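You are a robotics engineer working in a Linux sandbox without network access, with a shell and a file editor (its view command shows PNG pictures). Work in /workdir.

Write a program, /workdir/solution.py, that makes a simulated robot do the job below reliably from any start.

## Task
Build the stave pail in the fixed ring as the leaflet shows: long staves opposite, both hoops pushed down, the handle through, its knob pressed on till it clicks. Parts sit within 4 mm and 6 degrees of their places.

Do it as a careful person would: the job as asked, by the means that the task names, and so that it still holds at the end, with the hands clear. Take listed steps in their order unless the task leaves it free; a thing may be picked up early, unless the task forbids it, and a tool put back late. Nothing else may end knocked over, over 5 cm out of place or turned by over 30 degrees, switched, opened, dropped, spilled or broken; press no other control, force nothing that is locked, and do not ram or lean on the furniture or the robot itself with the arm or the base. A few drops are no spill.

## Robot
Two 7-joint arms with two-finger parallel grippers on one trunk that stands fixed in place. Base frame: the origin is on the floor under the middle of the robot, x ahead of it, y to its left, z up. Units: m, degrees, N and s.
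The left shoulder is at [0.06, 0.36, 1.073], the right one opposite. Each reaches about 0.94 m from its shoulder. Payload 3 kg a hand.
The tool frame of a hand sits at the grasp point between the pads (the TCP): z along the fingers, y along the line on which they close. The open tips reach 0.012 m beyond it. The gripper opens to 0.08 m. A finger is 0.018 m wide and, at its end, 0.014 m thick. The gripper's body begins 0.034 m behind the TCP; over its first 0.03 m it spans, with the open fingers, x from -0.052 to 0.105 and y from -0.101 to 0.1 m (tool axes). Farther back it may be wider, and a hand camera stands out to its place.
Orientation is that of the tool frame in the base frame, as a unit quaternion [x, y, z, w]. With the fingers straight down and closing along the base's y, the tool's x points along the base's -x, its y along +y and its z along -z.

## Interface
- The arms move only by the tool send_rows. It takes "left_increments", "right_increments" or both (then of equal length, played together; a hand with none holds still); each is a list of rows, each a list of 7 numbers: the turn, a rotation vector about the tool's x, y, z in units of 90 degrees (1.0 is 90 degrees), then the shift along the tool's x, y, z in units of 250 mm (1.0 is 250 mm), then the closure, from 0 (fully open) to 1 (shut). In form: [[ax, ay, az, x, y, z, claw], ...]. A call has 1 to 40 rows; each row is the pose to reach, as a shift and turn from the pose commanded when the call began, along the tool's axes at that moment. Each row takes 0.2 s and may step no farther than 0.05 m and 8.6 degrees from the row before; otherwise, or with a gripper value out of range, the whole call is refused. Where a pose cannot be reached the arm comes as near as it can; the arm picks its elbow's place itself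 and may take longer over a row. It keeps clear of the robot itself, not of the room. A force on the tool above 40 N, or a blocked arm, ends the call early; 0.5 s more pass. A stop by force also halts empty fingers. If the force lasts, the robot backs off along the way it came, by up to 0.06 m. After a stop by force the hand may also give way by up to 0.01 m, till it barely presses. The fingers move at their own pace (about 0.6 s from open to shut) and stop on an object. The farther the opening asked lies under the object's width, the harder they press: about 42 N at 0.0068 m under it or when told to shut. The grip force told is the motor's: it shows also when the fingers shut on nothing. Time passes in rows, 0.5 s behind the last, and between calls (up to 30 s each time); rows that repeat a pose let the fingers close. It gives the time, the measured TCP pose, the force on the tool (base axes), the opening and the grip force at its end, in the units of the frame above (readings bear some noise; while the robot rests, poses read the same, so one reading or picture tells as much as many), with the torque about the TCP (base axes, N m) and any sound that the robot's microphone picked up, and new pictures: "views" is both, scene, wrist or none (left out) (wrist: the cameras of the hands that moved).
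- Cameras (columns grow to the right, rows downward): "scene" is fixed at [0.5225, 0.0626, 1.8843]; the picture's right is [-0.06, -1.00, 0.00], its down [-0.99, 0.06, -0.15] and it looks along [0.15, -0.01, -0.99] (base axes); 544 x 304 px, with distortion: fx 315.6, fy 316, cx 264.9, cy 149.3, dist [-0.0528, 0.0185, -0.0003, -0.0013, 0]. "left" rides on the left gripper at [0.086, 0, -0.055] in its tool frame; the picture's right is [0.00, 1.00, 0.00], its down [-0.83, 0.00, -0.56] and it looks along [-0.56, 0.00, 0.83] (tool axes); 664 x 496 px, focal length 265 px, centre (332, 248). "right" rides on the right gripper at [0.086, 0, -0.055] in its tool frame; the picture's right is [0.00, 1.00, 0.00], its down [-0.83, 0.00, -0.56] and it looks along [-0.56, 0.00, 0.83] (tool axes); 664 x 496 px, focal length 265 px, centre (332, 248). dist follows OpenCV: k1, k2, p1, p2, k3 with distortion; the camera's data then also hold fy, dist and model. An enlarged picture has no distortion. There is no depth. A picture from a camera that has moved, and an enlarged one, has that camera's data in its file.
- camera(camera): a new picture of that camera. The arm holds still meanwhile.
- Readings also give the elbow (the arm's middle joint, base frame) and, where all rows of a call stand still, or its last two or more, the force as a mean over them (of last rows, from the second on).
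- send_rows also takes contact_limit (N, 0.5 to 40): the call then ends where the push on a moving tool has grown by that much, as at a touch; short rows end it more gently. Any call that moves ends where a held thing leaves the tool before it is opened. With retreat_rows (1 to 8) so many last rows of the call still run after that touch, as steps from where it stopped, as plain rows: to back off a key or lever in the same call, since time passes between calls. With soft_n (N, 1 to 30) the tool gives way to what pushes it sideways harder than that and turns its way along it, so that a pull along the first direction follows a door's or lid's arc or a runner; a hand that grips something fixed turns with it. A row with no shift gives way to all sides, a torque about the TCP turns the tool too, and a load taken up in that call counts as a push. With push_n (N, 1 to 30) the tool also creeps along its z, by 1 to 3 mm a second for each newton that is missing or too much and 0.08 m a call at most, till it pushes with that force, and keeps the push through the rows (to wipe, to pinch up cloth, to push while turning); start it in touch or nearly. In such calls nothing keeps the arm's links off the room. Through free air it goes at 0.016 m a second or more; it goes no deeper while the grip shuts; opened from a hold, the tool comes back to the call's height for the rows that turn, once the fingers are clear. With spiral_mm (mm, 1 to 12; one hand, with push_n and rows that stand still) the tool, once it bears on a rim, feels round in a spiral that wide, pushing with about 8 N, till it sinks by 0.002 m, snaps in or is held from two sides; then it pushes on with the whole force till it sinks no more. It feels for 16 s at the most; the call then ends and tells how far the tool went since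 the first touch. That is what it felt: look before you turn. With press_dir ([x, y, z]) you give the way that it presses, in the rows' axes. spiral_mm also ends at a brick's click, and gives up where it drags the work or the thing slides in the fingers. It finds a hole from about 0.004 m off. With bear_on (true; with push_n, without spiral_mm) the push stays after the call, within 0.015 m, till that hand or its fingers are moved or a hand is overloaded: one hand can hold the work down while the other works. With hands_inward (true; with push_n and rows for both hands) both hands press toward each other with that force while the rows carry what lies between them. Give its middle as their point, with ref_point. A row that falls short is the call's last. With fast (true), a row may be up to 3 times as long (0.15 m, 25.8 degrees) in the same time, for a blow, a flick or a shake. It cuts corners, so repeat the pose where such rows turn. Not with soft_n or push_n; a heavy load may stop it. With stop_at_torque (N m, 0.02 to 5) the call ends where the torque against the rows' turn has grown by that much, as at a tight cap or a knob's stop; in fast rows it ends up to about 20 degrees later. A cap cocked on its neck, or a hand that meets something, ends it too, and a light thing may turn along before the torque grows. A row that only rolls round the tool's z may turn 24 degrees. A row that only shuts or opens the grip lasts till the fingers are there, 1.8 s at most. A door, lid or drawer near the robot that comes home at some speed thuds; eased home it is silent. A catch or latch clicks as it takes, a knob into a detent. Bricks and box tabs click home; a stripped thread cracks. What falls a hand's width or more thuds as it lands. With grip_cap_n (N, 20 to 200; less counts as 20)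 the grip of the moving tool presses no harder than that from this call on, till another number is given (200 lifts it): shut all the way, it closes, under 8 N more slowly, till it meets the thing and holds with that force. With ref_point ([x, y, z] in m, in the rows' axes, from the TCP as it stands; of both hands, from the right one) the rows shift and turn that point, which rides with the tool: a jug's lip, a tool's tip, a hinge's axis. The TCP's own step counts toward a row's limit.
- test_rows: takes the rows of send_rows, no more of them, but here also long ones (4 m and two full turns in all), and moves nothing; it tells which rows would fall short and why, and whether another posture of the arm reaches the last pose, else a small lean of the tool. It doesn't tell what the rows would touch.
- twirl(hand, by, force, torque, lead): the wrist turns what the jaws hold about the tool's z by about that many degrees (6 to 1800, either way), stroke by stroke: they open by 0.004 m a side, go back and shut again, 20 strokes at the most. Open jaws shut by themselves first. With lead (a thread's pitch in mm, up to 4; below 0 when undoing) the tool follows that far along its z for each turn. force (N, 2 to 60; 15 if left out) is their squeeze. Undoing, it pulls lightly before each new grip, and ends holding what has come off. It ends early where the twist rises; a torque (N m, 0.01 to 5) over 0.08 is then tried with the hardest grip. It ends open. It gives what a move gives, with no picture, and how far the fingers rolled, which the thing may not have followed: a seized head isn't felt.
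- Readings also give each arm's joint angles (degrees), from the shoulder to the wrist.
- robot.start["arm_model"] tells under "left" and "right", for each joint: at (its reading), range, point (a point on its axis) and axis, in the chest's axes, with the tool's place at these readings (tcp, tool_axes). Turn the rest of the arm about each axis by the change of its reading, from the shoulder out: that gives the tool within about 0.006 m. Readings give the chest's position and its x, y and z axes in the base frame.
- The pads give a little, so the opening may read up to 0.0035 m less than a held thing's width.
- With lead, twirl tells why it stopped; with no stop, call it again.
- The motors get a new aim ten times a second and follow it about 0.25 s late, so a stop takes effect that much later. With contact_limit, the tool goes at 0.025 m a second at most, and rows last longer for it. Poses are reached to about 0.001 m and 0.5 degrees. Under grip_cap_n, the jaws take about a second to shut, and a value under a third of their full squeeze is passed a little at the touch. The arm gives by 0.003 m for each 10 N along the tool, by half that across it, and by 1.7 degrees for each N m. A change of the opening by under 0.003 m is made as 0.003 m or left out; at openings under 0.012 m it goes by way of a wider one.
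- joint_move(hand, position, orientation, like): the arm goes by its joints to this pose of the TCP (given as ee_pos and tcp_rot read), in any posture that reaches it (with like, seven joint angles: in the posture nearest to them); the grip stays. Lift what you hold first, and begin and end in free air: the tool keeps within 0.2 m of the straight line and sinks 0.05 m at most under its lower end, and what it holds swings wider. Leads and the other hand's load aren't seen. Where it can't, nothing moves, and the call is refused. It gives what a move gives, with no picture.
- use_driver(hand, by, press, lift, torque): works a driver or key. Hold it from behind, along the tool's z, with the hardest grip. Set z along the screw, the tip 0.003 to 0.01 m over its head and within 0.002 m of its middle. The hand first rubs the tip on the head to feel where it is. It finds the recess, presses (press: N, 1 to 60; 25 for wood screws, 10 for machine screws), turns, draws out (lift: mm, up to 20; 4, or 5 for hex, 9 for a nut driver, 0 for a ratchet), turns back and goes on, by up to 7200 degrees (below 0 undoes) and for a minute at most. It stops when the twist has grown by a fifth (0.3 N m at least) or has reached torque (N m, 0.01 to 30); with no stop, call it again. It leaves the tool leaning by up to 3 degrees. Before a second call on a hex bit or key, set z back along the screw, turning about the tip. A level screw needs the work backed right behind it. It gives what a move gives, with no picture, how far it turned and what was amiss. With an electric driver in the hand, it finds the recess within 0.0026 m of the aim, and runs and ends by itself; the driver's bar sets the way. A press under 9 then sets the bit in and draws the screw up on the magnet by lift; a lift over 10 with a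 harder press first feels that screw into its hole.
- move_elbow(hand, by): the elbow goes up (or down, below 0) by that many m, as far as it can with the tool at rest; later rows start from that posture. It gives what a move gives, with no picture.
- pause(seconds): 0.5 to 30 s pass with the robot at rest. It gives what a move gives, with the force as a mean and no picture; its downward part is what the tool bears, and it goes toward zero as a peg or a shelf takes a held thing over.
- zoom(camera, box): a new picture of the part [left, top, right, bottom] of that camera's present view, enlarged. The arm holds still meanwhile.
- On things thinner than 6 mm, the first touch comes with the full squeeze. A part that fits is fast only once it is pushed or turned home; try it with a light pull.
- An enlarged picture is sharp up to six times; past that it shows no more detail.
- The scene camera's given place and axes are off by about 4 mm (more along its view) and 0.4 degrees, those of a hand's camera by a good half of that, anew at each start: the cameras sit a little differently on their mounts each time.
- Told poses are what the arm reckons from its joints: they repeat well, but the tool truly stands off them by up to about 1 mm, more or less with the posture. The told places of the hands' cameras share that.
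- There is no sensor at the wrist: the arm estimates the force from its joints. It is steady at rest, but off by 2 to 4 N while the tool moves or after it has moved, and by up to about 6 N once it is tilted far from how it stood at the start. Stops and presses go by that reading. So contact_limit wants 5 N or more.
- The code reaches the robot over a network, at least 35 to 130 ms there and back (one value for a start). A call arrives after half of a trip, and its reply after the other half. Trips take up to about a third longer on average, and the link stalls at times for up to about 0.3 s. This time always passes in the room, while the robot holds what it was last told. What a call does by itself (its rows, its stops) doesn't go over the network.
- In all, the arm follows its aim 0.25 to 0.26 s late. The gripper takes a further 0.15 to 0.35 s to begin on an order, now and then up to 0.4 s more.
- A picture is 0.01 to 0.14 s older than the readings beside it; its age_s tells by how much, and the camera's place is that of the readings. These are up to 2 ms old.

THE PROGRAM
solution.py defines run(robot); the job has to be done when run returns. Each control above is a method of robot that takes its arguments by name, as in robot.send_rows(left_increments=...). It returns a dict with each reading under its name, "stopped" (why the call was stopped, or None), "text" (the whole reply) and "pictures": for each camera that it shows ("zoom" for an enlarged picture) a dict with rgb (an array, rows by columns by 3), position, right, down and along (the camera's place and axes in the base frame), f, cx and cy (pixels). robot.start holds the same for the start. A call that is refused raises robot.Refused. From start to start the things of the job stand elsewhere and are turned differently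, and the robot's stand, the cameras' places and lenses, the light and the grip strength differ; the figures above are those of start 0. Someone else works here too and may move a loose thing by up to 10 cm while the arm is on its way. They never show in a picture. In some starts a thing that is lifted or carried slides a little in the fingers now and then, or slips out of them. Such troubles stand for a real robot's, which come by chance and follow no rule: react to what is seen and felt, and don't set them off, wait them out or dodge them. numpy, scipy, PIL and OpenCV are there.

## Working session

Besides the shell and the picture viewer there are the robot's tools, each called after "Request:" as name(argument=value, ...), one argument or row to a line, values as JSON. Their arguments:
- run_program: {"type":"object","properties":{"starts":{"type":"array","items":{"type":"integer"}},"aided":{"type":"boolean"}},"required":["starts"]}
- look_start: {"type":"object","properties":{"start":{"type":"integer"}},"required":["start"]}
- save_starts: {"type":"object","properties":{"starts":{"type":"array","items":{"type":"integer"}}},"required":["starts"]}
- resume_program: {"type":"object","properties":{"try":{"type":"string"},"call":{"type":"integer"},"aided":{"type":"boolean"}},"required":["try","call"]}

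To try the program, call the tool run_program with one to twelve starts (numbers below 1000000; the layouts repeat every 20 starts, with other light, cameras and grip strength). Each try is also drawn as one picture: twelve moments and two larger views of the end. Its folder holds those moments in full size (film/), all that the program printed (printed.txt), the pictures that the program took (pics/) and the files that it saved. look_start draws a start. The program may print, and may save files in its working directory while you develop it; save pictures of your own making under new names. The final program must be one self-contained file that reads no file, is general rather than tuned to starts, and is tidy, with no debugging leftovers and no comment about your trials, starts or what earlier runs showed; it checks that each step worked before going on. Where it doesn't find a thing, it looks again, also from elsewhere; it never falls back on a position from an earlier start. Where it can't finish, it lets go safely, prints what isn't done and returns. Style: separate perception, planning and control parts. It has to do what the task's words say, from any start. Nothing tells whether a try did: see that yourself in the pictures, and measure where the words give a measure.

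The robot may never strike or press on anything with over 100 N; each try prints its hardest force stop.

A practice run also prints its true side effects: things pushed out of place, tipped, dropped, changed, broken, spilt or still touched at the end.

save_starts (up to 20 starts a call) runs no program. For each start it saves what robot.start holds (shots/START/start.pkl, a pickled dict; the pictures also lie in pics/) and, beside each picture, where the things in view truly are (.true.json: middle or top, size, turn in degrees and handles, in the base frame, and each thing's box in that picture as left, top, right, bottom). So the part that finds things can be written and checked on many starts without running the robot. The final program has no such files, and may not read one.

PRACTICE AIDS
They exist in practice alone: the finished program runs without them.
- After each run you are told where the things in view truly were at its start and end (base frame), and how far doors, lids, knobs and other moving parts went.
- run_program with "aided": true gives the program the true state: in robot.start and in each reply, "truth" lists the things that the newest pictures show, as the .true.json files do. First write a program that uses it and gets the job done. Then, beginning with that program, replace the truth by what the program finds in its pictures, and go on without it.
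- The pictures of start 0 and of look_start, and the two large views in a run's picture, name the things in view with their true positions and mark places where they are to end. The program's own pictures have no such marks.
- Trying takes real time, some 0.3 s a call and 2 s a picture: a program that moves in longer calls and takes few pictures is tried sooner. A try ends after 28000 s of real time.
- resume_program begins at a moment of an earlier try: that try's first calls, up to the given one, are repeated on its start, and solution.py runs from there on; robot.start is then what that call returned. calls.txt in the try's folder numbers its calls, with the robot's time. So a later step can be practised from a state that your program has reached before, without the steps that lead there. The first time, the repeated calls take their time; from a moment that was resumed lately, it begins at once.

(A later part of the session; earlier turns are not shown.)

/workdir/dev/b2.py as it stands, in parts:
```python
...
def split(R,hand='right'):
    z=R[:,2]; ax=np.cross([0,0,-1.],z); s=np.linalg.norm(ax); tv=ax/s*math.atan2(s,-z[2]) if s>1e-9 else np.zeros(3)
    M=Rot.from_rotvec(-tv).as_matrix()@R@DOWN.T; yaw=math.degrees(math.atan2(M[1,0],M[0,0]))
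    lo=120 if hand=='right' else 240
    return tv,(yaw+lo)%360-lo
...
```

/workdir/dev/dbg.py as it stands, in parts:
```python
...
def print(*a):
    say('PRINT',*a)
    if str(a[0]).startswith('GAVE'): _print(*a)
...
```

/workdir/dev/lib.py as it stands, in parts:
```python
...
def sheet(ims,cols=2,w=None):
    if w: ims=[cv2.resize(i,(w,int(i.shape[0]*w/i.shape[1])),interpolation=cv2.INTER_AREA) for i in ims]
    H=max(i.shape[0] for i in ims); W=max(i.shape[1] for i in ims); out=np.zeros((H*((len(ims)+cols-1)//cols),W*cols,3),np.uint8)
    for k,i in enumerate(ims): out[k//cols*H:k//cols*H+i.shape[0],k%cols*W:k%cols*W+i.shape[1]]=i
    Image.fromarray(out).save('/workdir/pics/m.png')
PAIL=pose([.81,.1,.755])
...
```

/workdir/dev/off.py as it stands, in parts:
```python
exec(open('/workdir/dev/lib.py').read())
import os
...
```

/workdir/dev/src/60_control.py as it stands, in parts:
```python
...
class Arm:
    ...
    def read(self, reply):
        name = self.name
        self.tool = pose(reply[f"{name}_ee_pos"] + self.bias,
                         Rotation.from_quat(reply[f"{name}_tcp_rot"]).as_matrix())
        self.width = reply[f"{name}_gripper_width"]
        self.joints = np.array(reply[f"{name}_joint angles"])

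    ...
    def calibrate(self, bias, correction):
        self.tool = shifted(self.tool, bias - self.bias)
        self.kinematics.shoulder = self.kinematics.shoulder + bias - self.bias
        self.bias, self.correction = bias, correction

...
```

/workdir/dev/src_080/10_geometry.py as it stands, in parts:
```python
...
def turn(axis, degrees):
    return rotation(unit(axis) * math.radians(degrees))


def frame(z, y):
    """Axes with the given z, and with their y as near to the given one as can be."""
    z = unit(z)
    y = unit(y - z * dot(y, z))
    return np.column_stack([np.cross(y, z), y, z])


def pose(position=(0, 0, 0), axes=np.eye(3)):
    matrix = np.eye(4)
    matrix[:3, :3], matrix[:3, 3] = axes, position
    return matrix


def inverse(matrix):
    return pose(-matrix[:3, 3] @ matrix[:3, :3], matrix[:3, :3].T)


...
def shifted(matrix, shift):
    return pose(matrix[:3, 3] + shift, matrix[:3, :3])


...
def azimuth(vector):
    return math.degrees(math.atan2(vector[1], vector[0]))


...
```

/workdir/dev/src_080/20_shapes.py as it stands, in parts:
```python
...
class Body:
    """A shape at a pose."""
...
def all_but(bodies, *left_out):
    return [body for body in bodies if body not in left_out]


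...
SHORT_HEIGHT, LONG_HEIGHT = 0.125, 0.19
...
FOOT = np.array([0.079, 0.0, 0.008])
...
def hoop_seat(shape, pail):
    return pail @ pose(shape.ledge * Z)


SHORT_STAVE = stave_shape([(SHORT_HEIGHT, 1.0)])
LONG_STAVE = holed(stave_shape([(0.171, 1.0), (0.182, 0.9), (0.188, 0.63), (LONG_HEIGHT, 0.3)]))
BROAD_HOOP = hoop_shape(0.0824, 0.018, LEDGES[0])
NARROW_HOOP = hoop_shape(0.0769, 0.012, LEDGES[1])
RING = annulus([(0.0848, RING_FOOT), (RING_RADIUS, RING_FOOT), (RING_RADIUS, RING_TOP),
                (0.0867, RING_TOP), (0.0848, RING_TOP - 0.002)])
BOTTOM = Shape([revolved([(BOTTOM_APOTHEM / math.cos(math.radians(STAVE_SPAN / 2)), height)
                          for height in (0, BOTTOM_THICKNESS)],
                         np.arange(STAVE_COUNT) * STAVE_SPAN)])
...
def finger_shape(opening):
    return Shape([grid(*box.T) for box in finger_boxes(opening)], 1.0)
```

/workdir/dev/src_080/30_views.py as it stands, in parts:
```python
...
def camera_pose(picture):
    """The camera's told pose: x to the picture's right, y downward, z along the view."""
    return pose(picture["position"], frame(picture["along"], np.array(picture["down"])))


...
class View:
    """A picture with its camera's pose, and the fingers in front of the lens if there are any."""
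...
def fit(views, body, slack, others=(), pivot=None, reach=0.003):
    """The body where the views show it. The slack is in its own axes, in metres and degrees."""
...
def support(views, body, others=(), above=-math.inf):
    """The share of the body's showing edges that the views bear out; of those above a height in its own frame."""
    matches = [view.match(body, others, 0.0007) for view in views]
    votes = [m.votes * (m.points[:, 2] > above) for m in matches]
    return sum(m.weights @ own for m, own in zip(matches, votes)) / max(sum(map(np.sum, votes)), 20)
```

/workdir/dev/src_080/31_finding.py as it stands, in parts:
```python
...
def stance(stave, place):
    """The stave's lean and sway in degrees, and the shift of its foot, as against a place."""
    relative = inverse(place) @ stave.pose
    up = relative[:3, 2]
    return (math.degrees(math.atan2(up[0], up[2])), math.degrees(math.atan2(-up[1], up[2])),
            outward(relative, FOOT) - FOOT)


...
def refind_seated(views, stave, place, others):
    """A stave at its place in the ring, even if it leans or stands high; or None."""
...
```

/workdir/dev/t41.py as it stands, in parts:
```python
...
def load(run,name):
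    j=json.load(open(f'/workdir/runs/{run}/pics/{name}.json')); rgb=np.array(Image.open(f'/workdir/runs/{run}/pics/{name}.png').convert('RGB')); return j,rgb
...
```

View /workdir/runs/080_start115/film.png

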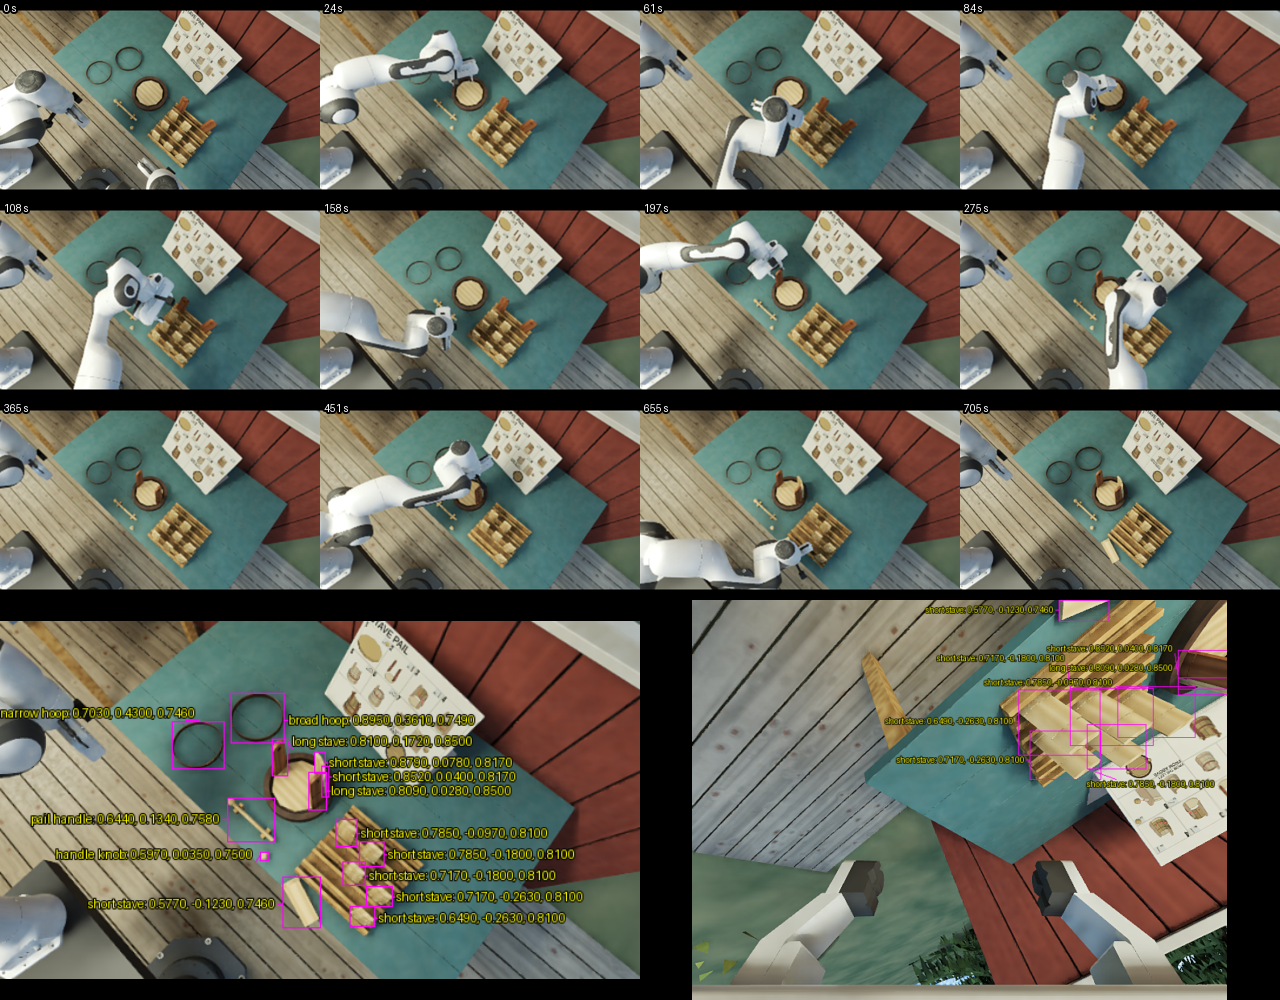

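View /workdir/runs/080_start111/film.png

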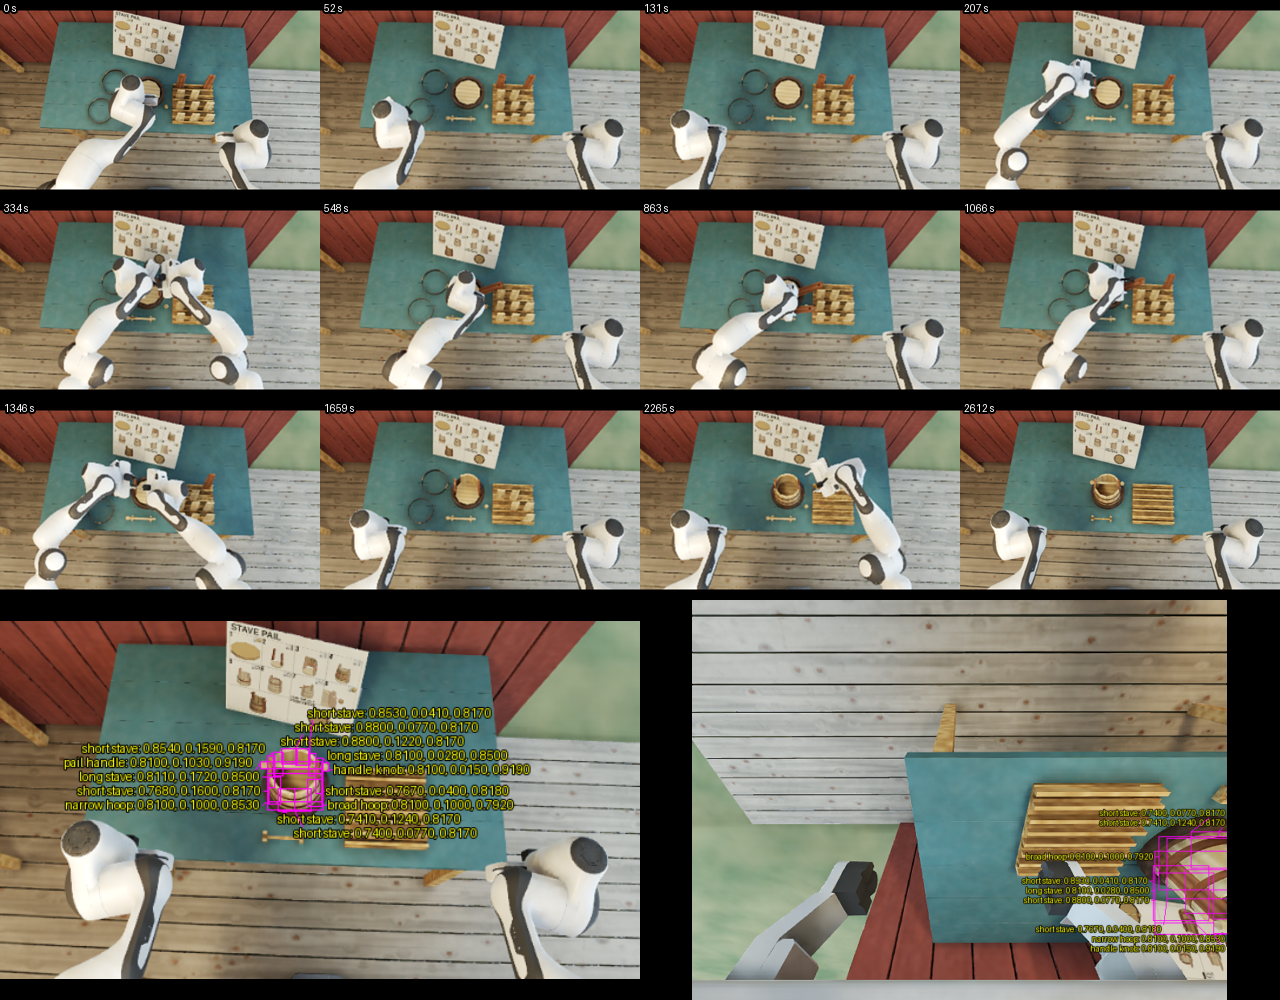

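```bash
cd /workdir; cat dev/lib.py | head -40; ls runs/080_start111/pics | grep png | sed -n 1,75p | tr '\n' ' '; echo; ls runs/080_start116/pics | grep png | sed -n 1,75p | tr '\n' ' '; echo; ls runs/080_start105/pics | grep png | tail -12 | tr '\n' ' '; cat runs/080_start105/pics/$(ls runs/080_start105/pics | grep json | tail -1)
```

```text
import glob,pickle,sys,time,json
exec(''.join(open(f).read() for f in sorted(glob.glob('/workdir/dev/src/[0-9]*.py'))))
from PIL import Image
np.set_printoptions(precision=2,suppress=True,linewidth=200)
def data(n): return pickle.load(open(sorted(glob.glob(f'/workdir/runs/*_start{n}/data.pkl'))[-1],'rb'))
def mkview(d,corr=np.eye(4)):
    if d['pic']['rgb'].ndim<3: d['pic']['rgb']=cv2.imdecode(d['pic']['rgb'],1)
    corr=d['cam'] if 'cam' in d else camera_pose(d['pic'])@corr
    v=View(d['pic'],corr,Body(finger_shape(d['width']),d['tool']) if 'tool' in d else None); v.rgb=d['pic']['rgb']; return v
def draw(v,bodies,others=(),k=1):
    im=cv2.cvtColor(v.lab,cv2.COLOR_Lab2RGB); im=cv2.resize((im*255).astype(np.uint8),None,fx=k,fy=k,interpolation=cv2.INTER_CUBIC)
    for b in bodies:
        i=v.edges_of(b,[o for o in [*bodies,*others] if o is not b])
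        if len(i):
            for p in (v.normals_of(b,i)[0]+.5)*k-.5: cv2.circle(im,(int(p[0]*16),int(p[1]*16)),10,(255,0,255),-1,cv2.LINE_AA,4)
    return im
def sheet(ims,cols=2,w=None):
    if w: ims=[cv2.resize(i,(w,int(i.shape[0]*w/i.shape[1])),interpolation=cv2.INTER_AREA) for i in ims]
    H=max(i.shape[0] for i in ims); W=max(i.shape[1] for i in ims); out=np.zeros((H*((len(ims)+cols-1)//cols),W*cols,3),np.uint8)
    for k,i in enumerate(ims): out[k//cols*H:k//cols*H+i.shape[0],k%cols*W:k%cols*W+i.shape[1]]=i
    Image.fromarray(out).save('/workdir/pics/m.png')
PAIL=pose([.81,.1,.755])
def rackb(x,y): return Body(LONG_STAVE if x>.8 else SHORT_STAVE,pose([x+(0.0706 if x>.8 else 0.0728),y,0.748],turn(Z,180)))
def calibrated(D):
    out={}
    for arm in('left','right'):
        P,C=calibrate([mkview(d) for d in D['views'] if d['tag']=='cal' and d['arm']==arm],PAIL); out[arm]=(PAIL[:3,3]-P[:3,3],C)
    def mk(d):
        b,C=out[d['arm']]; v=mkview(d,C); v.pose[:3,3]+=b; return v
    return mk
000_left.png 000_right.png 000_scene.png 010_left.png 016_zoom.png 022_zoom.png 028_zoom.png 034_zoom.png 040_zoom.png 046_zoom.png 060_zoom.png 066_zoom.png 074_zoom.png 080_zoom.png 086_zoom.png 092_zoom.png 098_zoom.png 1000_zoom.png 1010_zoom.png 1018_zoom.png 1020_zoom.png 1033_zoom.png 1043_zoom.png 104_zoom.png 1051_zoom.png 1053_zoom.png 1066_zoom.png 1072_zoom.png 1082_zoom.png 1085_zoom.png 1098_zoom.png 1104_zoom.png 1112_zoom.png 1114_zoom.png 111_zoom.png 1125_zoom.png 1131_zoom.png 1139_zoom.png 1141_zoom.png 1154_zoom.png 1164_left.png 1169_zoom.png 1174_zoom.png 1181_zoom.png 1187_left.png 1192_zoom.png 1197_zoom.png 1203_zoom.png 1207_zoom.png 1214_zoom.png 1219_zoom.png 122_left.png 1230_zoom.png 1264_zoom.png 1274_left.png 1279_zoom.png 1284_zoom.png 128_zoom.png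 1291_zoom.png 1295_zoom.png 1301_zoom.png 1306_zoom.png 1317_zoom.png 133_zoom.png 1350_zoom.png 1355_zoom.png 1361_zoom.png 1367_zoom.png 1373_zoom.png 1378_zoom.png 1387_zoom.png 1392_zoom.png 1397_left.png 139_left.png 1402_zoom.png 
000_left.png 000_right.png 000_scene.png 010_left.png 016_zoom.png 022_zoom.png 028_zoom.png 034_zoom.png 040_zoom.png 046_zoom.png 060_zoom.png 066_zoom.png 074_zoom.png 080_zoom.png 086_zoom.png 092_zoom.png 098_zoom.png 1004_zoom.png 1014_zoom.png 1022_zoom.png 1024_zoom.png 1035_zoom.png 1045_zoom.png 104_zoom.png 1053_zoom.png 1059_zoom.png 1071_zoom.png 1082_zoom.png 1090_zoom.png 1096_zoom.png 1108_zoom.png 1114_zoom.png 111_zoom.png 1124_zoom.png 1126_zoom.png 1140_zoom.png 1146_zoom.png 1154_zoom.png 1156_zoom.png 1167_zoom.png 1172_zoom.png 1178_zoom.png 1186_zoom.png 1188_zoom.png 1200_zoom.png 1209_left.png 1214_zoom.png 1219_zoom.png 1225_zoom.png 1229_zoom.png 122_left.png 1234_zoom.png 1239_zoom.png 1250_zoom.png 1285_zoom.png 128_zoom.png 1295_left.png 1299_zoom.png 1304_zoom.png 1310_zoom.png 1314_zoom.png 1319_zoom.png 1324_zoom.png 1336_zoom.png 133_zoom.png 1370_zoom.png 1375_zoom.png 1380_zoom.png 1385_zoom.png 1395_zoom.png 139_left.png 1400_zoom.png 1405_left.png 1411_zoom.png 1416_zoom.png 
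868_zoom.png 903_zoom.png 913_left.png 918_zoom.png 923_zoom.png 929_zoom.png 934_zoom.png 939_zoom.png 944_zoom.png 956_zoom.png 990_zoom.png 995_zoom.png {"position": [0.7172, 0.034, 1.0889], "right": [0.6481, 0.6344, 0.4212], "down": [0.6736, -0.7356, 0.0714], "along": [0.3552, 0.2374, -0.9042], "f": 632.5, "cx": 322.5, "cy": 228.9, "age_s": 0.024}
```

```bash
cd /workdir; cat > /tmp/c.py <<'EOF'
exec(open('/workdir/dev/lib.py').read())
import os
run=sys.argv[1]; a,b=int(sys.argv[2]),int(sys.argv[3]); cols=int(sys.argv[4]); w=int(sys.argv[5])
fs=sorted(glob.glob(f'/workdir/runs/{run}/pics/*.png'),key=lambda f:int(os.path.basename(f).split('_')[0]))
fs=[f for f in fs if a<=int(os.path.basename(f).split('_')[0])<=b]
ims=[]
for f in fs:
    im=np.array(Image.open(f).convert('RGB')); cv2.putText(im,os.path.basename(f)[:-4],(10,40),0,1.3,(255,255,0),3); ims.append(im)
print([os.path.basename(f) for f in fs]); sheet(ims,cols,w=w)
EOF
rm -f pics/m.png; python3 /tmp/c.py 080_start105 980 1100 2 664; tail -22 runs/080_start105/calls.txt
```

```text
['990_zoom.png', '995_zoom.png', '1000_zoom.png', '1006_zoom.png']
929 1581.6 s send_rows
930 1582.6 s send_rows
931 1583.6 s send_rows
932 1584.6 s send_rows
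933 1584.7 s zoom
934 1596.2 s send_rows
935 1598.0 s send_rows
936 1598.9 s send_rows
937 1599.9 s send_rows
938 1600.0 s zoom
939 1617.2 s send_rows
940 1620.1 s send_rows
941 1621.1 s send_rows
942 1622.8 s send_rows
943 1623.8 s send_rows
944 1623.9 s zoom
945 1655.5 s send_rows
946 1660.5 s send_rows
947 1661.5 s send_rows
948 1662.4 s send_rows
949 1663.4 s send_rows
950 1664.9 s joint_move
```

View /workdir/pics/m.png

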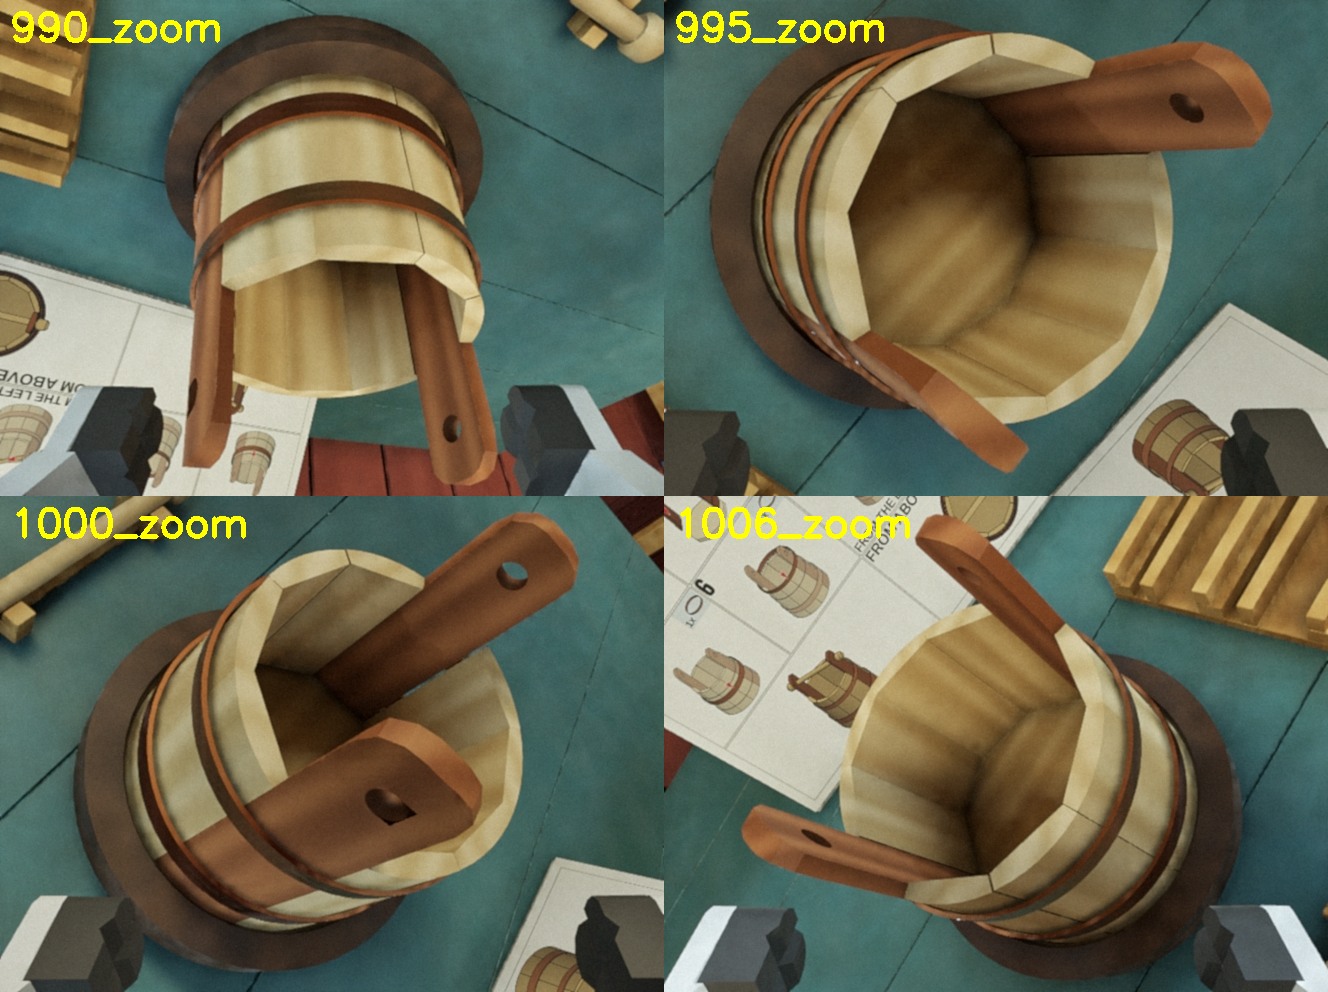

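```bash
cd /workdir; cat > dev/pic.py <<'EOF'
exec(open('/workdir/dev/lib.py').read())
import os
MOUNT=pose([0.086,0,-0.055],frame(np.array([-0.56,0,0.83]),np.array([-0.83,0,-0.56])))
def picfiles(run): return sorted(glob.glob(f'/workdir/runs/{run}/pics/*.png'),key=lambda f:int(os.path.basename(f).split('_')[0]))
def loadpic(f):
    p=json.load(open(f[:-4]+'.json')); p['rgb']=np.array(Image.open(f).convert('RGB')); return p
def viewof(f,cal=(np.zeros(3),np.eye(4)),width=0.08):
    p=loadpic(f); cam=shifted(camera_pose(p),cal[0]); return View(p,cam@cal[1],Body(finger_shape(width),cam@inverse(MOUNT)))
def cals(run):
    z=[f for f in picfiles(run) if 'zoom' in f]; out=[]
    for fs in (z[:6],z[6:12]):
        P,C=calibrate([viewof(f) for f in fs],PAIL); out.append((PAIL[:3,3]-P[:3,3],C))
    return out
def num(run,n): return next(f for f in picfiles(run) if int(os.path.basename(f).split('_')[0])==n)
EOF
cat > /tmp/t52.py <<'EOF'
exec(open('/workdir/dev/pic.py').read())
run='080_start105'; cl,cr=cals(run); print(cr[0]*1e3)
V=[viewof(num(run,n),cr) for n in (995,1000,1006)]
places=[PAIL@pose(axes=turn(Z,a)) for a in (90,-90,-54,-18,18,54,234,126,198,162)]
S=[Body(LONG_STAVE if k<2 else SHORT_STAVE,p) for k,p in enumerate(places)]
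base=[Body(RING,PAIL),Body(BOTTOM,PAIL),Body(BROAD_HOOP,hoop_seat(BROAD_HOOP,PAIL)),Body(NARROW_HOOP,hoop_seat(NARROW_HOOP,PAIL))]
for n in (1,2,3):
  for s,p in zip(S,places):
    o=base+all_but(S,s); r=refind_seated(V[:n],s,p,o)
    f=fit(V[:n],s,[0.001,0.002,0.001,0.7,2,1.5],o,FOOT)
    print(n,round(azimuth(p[:3,0])),'fit %.2f top %.2f'%(support(V[:n],f,o),support(V[:n],f,o,SHORT_HEIGHT-.002)),r and ('%.2f top %.2f'%(support(V[:n],r,o),support(V[:n],r,o,SHORT_HEIGHT-.002)),np.round(stance(r,p)[:2],1),stance(r,p)[2]*1e3))
EOF
python3 /tmp/t52.py
```

```text
[-1.92  0.64  0.61]
1 90 fit 0.77 top 0.73 ('0.77 top 0.73', array([ 0.1, -0.3]), array([-0.76, -1.16, -0.62]))
1 -90 fit 0.86 top 0.86 ('0.86 top 0.86', array([-0.1,  0. ]), array([ 0.68, -0.3 , -0.2 ]))
1 -54 fit 0.52 top 0.36 ('0.67 top 0.33', array([-2.1,  2.2]), array([ 0.34, -5.46, 11.74]))
1 -18 fit 0.44 top 0.69 ('0.49 top 0.70', array([-0.6, -0.1]), array([ 0.21, -2.53,  0.11]))
1 18 fit 0.36 top 0.67 ('0.36 top 0.67', array([-0.8, -0.1]), array([ 0.28, -1.18,  0.12]))
1 54 fit 0.61 top 0.60 ('0.61 top 0.60', array([-0.5, -0.3]), array([-0.21, -1.25, -0.04]))
1 -126 fit 0.61 top 0.60 ('0.70 top 0.61', array([-0.2, -0.2]), array([0.81, 0.06, 0.15]))
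1 126 fit 0.94 top 0.85 ('0.94 top 0.85', array([ 0.1, -0.2]), array([-0.8 , -0.01,  0.03]))
1 -162 fit 0.72 top 0.57 ('0.72 top 0.57', array([ 0.2, -0.2]), array([-0.16,  1.29,  0.  ]))
1 162 fit 0.89 top 0.78 ('0.89 top 0.78', array([0.1, 0. ]), array([-0.25,  1.4 , -0.08]))
2 90 fit 0.76 top 0.76 ('0.76 top 0.76', array([ 0.5, -0.2]), array([-1.42,  0.27, -1.32]))
2 -90 fit 0.84 top 0.83 ('0.84 top 0.83', array([-0. , -0.1]), array([ 0.3 , -1.08, -0.37]))
2 -54 fit 0.63 top 0.70 ('0.63 top 0.70', array([0.2, 0.5]), array([-1.03, -1.25,  1.05]))
2 -18 fit 0.49 top 0.72 ('0.55 top 0.78', array([-1.1,  0. ]), array([-0.2 , -3.02,  2.07]))
2 18 fit 0.41 top 0.66 ('0.41 top 0.66', array([-0.5, -0.3]), array([ 0.16, -1.37, -0.83]))
2 54 fit 0.70 top 0.78 ('0.70 top 0.78', array([ 0., -0.]), array([-1.25, -0.31, -0.78]))
2 -126 fit 0.72 top 0.72 ('0.72 top 0.72', array([-0.1,  0. ]), array([ 0.87,  0.1 , -0.22]))
2 126 fit 0.89 top 0.92 ('0.89 top 0.92', array([ 0.1, -0. ]), array([-0.87,  1.37,  0.05]))
2 -162 fit 0.65 top 0.58 ('0.65 top 0.58', array([-0. , -0.1]), array([1.06, 1.74, 1.05]))
2 162 fit 0.82 top 0.83 ('0.82 top 0.83', array([0.2, 0.1]), array([-0.28,  3.33,  0.64]))
3 90 fit 0.69 top 0.66 ('0.69 top 0.66', array([ 0.6, -0. ]), array([-1.83,  0.42, -1.45]))
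3 -90 fit 0.73 top 0.73 ('0.73 top 0.73', array([ 0.3, -0.1]), array([-0.53, -0.77, -0.1 ]))
3 -54 fit 0.57 top 0.66 ('0.57 top 0.66', array([0. , 0.3]), array([-0.99, -0.23,  1.97]))
3 -18 fit 0.44 top 0.69 ('0.44 top 0.69', array([-1. ,  0.4]), array([-0.87, -0.13,  3.19]))
3 18 fit 0.34 top 0.46 None
3 54 fit 0.61 top 0.53 ('0.61 top 0.53', array([ 0.1, -0. ]), array([-1.03, -0.2 , -1.21]))
3 -126 fit 0.53 top 0.56 ('0.59 top 0.53', array([-0.2, -0.2]), array([ 0.61, -0.57, -1.15]))
3 126 fit 0.80 top 0.89 ('0.80 top 0.89', array([0.1, 0.4]), array([-0.9 ,  1.43,  0.06]))
3 -162 fit 0.50 top 0.53 ('0.50 top 0.53', array([-0.1, -0.3]), array([0.83, 0.7 , 2.21]))
3 162 fit 0.74 top 0.86 ('0.74 top 0.86', array([-0.1, -0. ]), array([0.14, 1.83, 1.52]))
```

```bash
cd /workdir; rm -f pics/m.png; python3 /tmp/c.py 080_start111 150 300 5 380; cp pics/m.png pics/m111.png; python3 /tmp/c.py 080_start116 150 330 5 380; cp pics/m.png pics/m116.png; awk '$1>=140 && $1<=300' runs/080_start111/calls.txt | awk '{printf "%s:%s:%s ", $1,$2,substr($4,1,1)}'
```

```text
['150_zoom.png', '157_zoom.png', '167_zoom.png', '169_zoom.png', '192_zoom.png', '193_zoom.png', '207_zoom.png', '218_zoom.png', '227_zoom.png', '229_zoom.png', '250_zoom.png', '251_zoom.png', '264_zoom.png', '269_zoom.png', '276_zoom.png']
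['154_zoom.png', '163_zoom.png', '165_zoom.png', '188_zoom.png', '189_zoom.png', '203_zoom.png', '205_zoom.png', '211_zoom.png', '224_right.png', '229_right.png', '235_right.png', '240_right.png', '245_right.png', '246_zoom.png', '252_right.png', '253_zoom.png', '258_right.png', '259_zoom.png', '270_zoom.png', '277_zoom.png', '282_zoom.png', '293_zoom.png', '304_zoom.png', '312_right.png', '313_zoom.png', '314_zoom.png', '329_zoom.png', '330_zoom.png']
140:196.8:z 141:199.3:s 142:199.4:z 143:201.7:s 144:202.7:s 145:203.7:s 146:206.5:s 147:213.1:s 148:217.5:s 149:218.5:s 150:219.5:s 151:220.5:s 152:221.9:s 153:222.9:s 154:223.9:s 155:224.9:s 156:226.1:s 157:227.3:s 158:229.1:s 159:230.7:s 160:232.5:s 161:237.7:s 162:237.8:z 163:237.9:z 164:239.8:s 165:241.4:s 166:242.8:s 167:247.2:s 168:248.2:s 169:249.2:s 170:250.2:s 171:254.3:s 172:255.3:s 173:256.3:s 174:257.3:s 175:257.4:z 176:260.8:s 177:261.8:s 178:262.8:s 179:263.9:s 180:265.2:j 181:268.1:s 182:269.4:s 183:270.4:s 184:271.4:s 185:271.5:z 186:274.1:s 187:276.2:s 188:277.8:s 189:282.7:s 190:283.7:s 191:284.7:s 192:285.7:s 193:285.8:z 194:288.4:s 195:288.5:z 196:291.1:s 197:292.1:s 198:295.2:s 199:316.3:s 200:320.1:s 201:321.8:s 202:322.8:s 203:323.8:s 204:325.2:s 205:326.2:s 206:327.3:s 207:328.3:s 208:329.5:s 209:330.7:s 210:332.4:s 211:333.8:s 212:335.6:s 213:341.0:s 214:341.1:z 215:341.2:z 216:343.1:s 217:344.7:s 218:346.1:s 219:349.9:s 220:351.7:s 221:352.7:s 222:353.7:s 223:357.9:s 224:358.9:s 225:359.9:s 226:360.9:s 227:361.0:z 228:363.6:s 229:364.6:s 230:365.6:s 231:366.6:s 232:366.6:z 233:374.6:s 234:376.8:s 235:377.8:s 236:378.8:s 237:379.8:s 238:379.9:z 239:401.3:s 240:402.3:s 241:403.3:s 242:404.3:s 243:405.5:j 244:410.1:s 245:411.8:s 246:412.8:s 247:413.8:s 248:415.2:s 249:416.2:s 250:417.2:s 251:418.3:s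 252:423.3:s 253:427.1:s 254:432.0:s 255:434.0:s 256:435.4:s 257:436.2:s 258:440.7:s 259:441.7:s 260:442.7:s 261:443.7:s 262:446.6:s 263:447.6:s 264:448.6:s 265:449.6:s 266:449.7:c 267:452.1:s 268:453.1:s 269:454.1:s 270:455.2:s 271:455.2:c 272:458.9:s 273:459.9:s 274:460.9:s 275:461.9:s 276:462.0:c 277:464.3:s 278:465.3:s 279:466.3:s 280:467.3:s 281:467.4:c 282:472.2:s 283:473.3:s 284:474.3:s 285:475.3:s 286:475.4:c 287:475.5:z 288:476.9:s 289:477.9:s 290:478.9:s 291:479.9:s 292:480.0:c 293:480.1:z 294:483.6:s 295:484.6:s 296:485.6:s 297:486.6:s 298:486.7:c 299:486.8:z 300:520.2:s 
```

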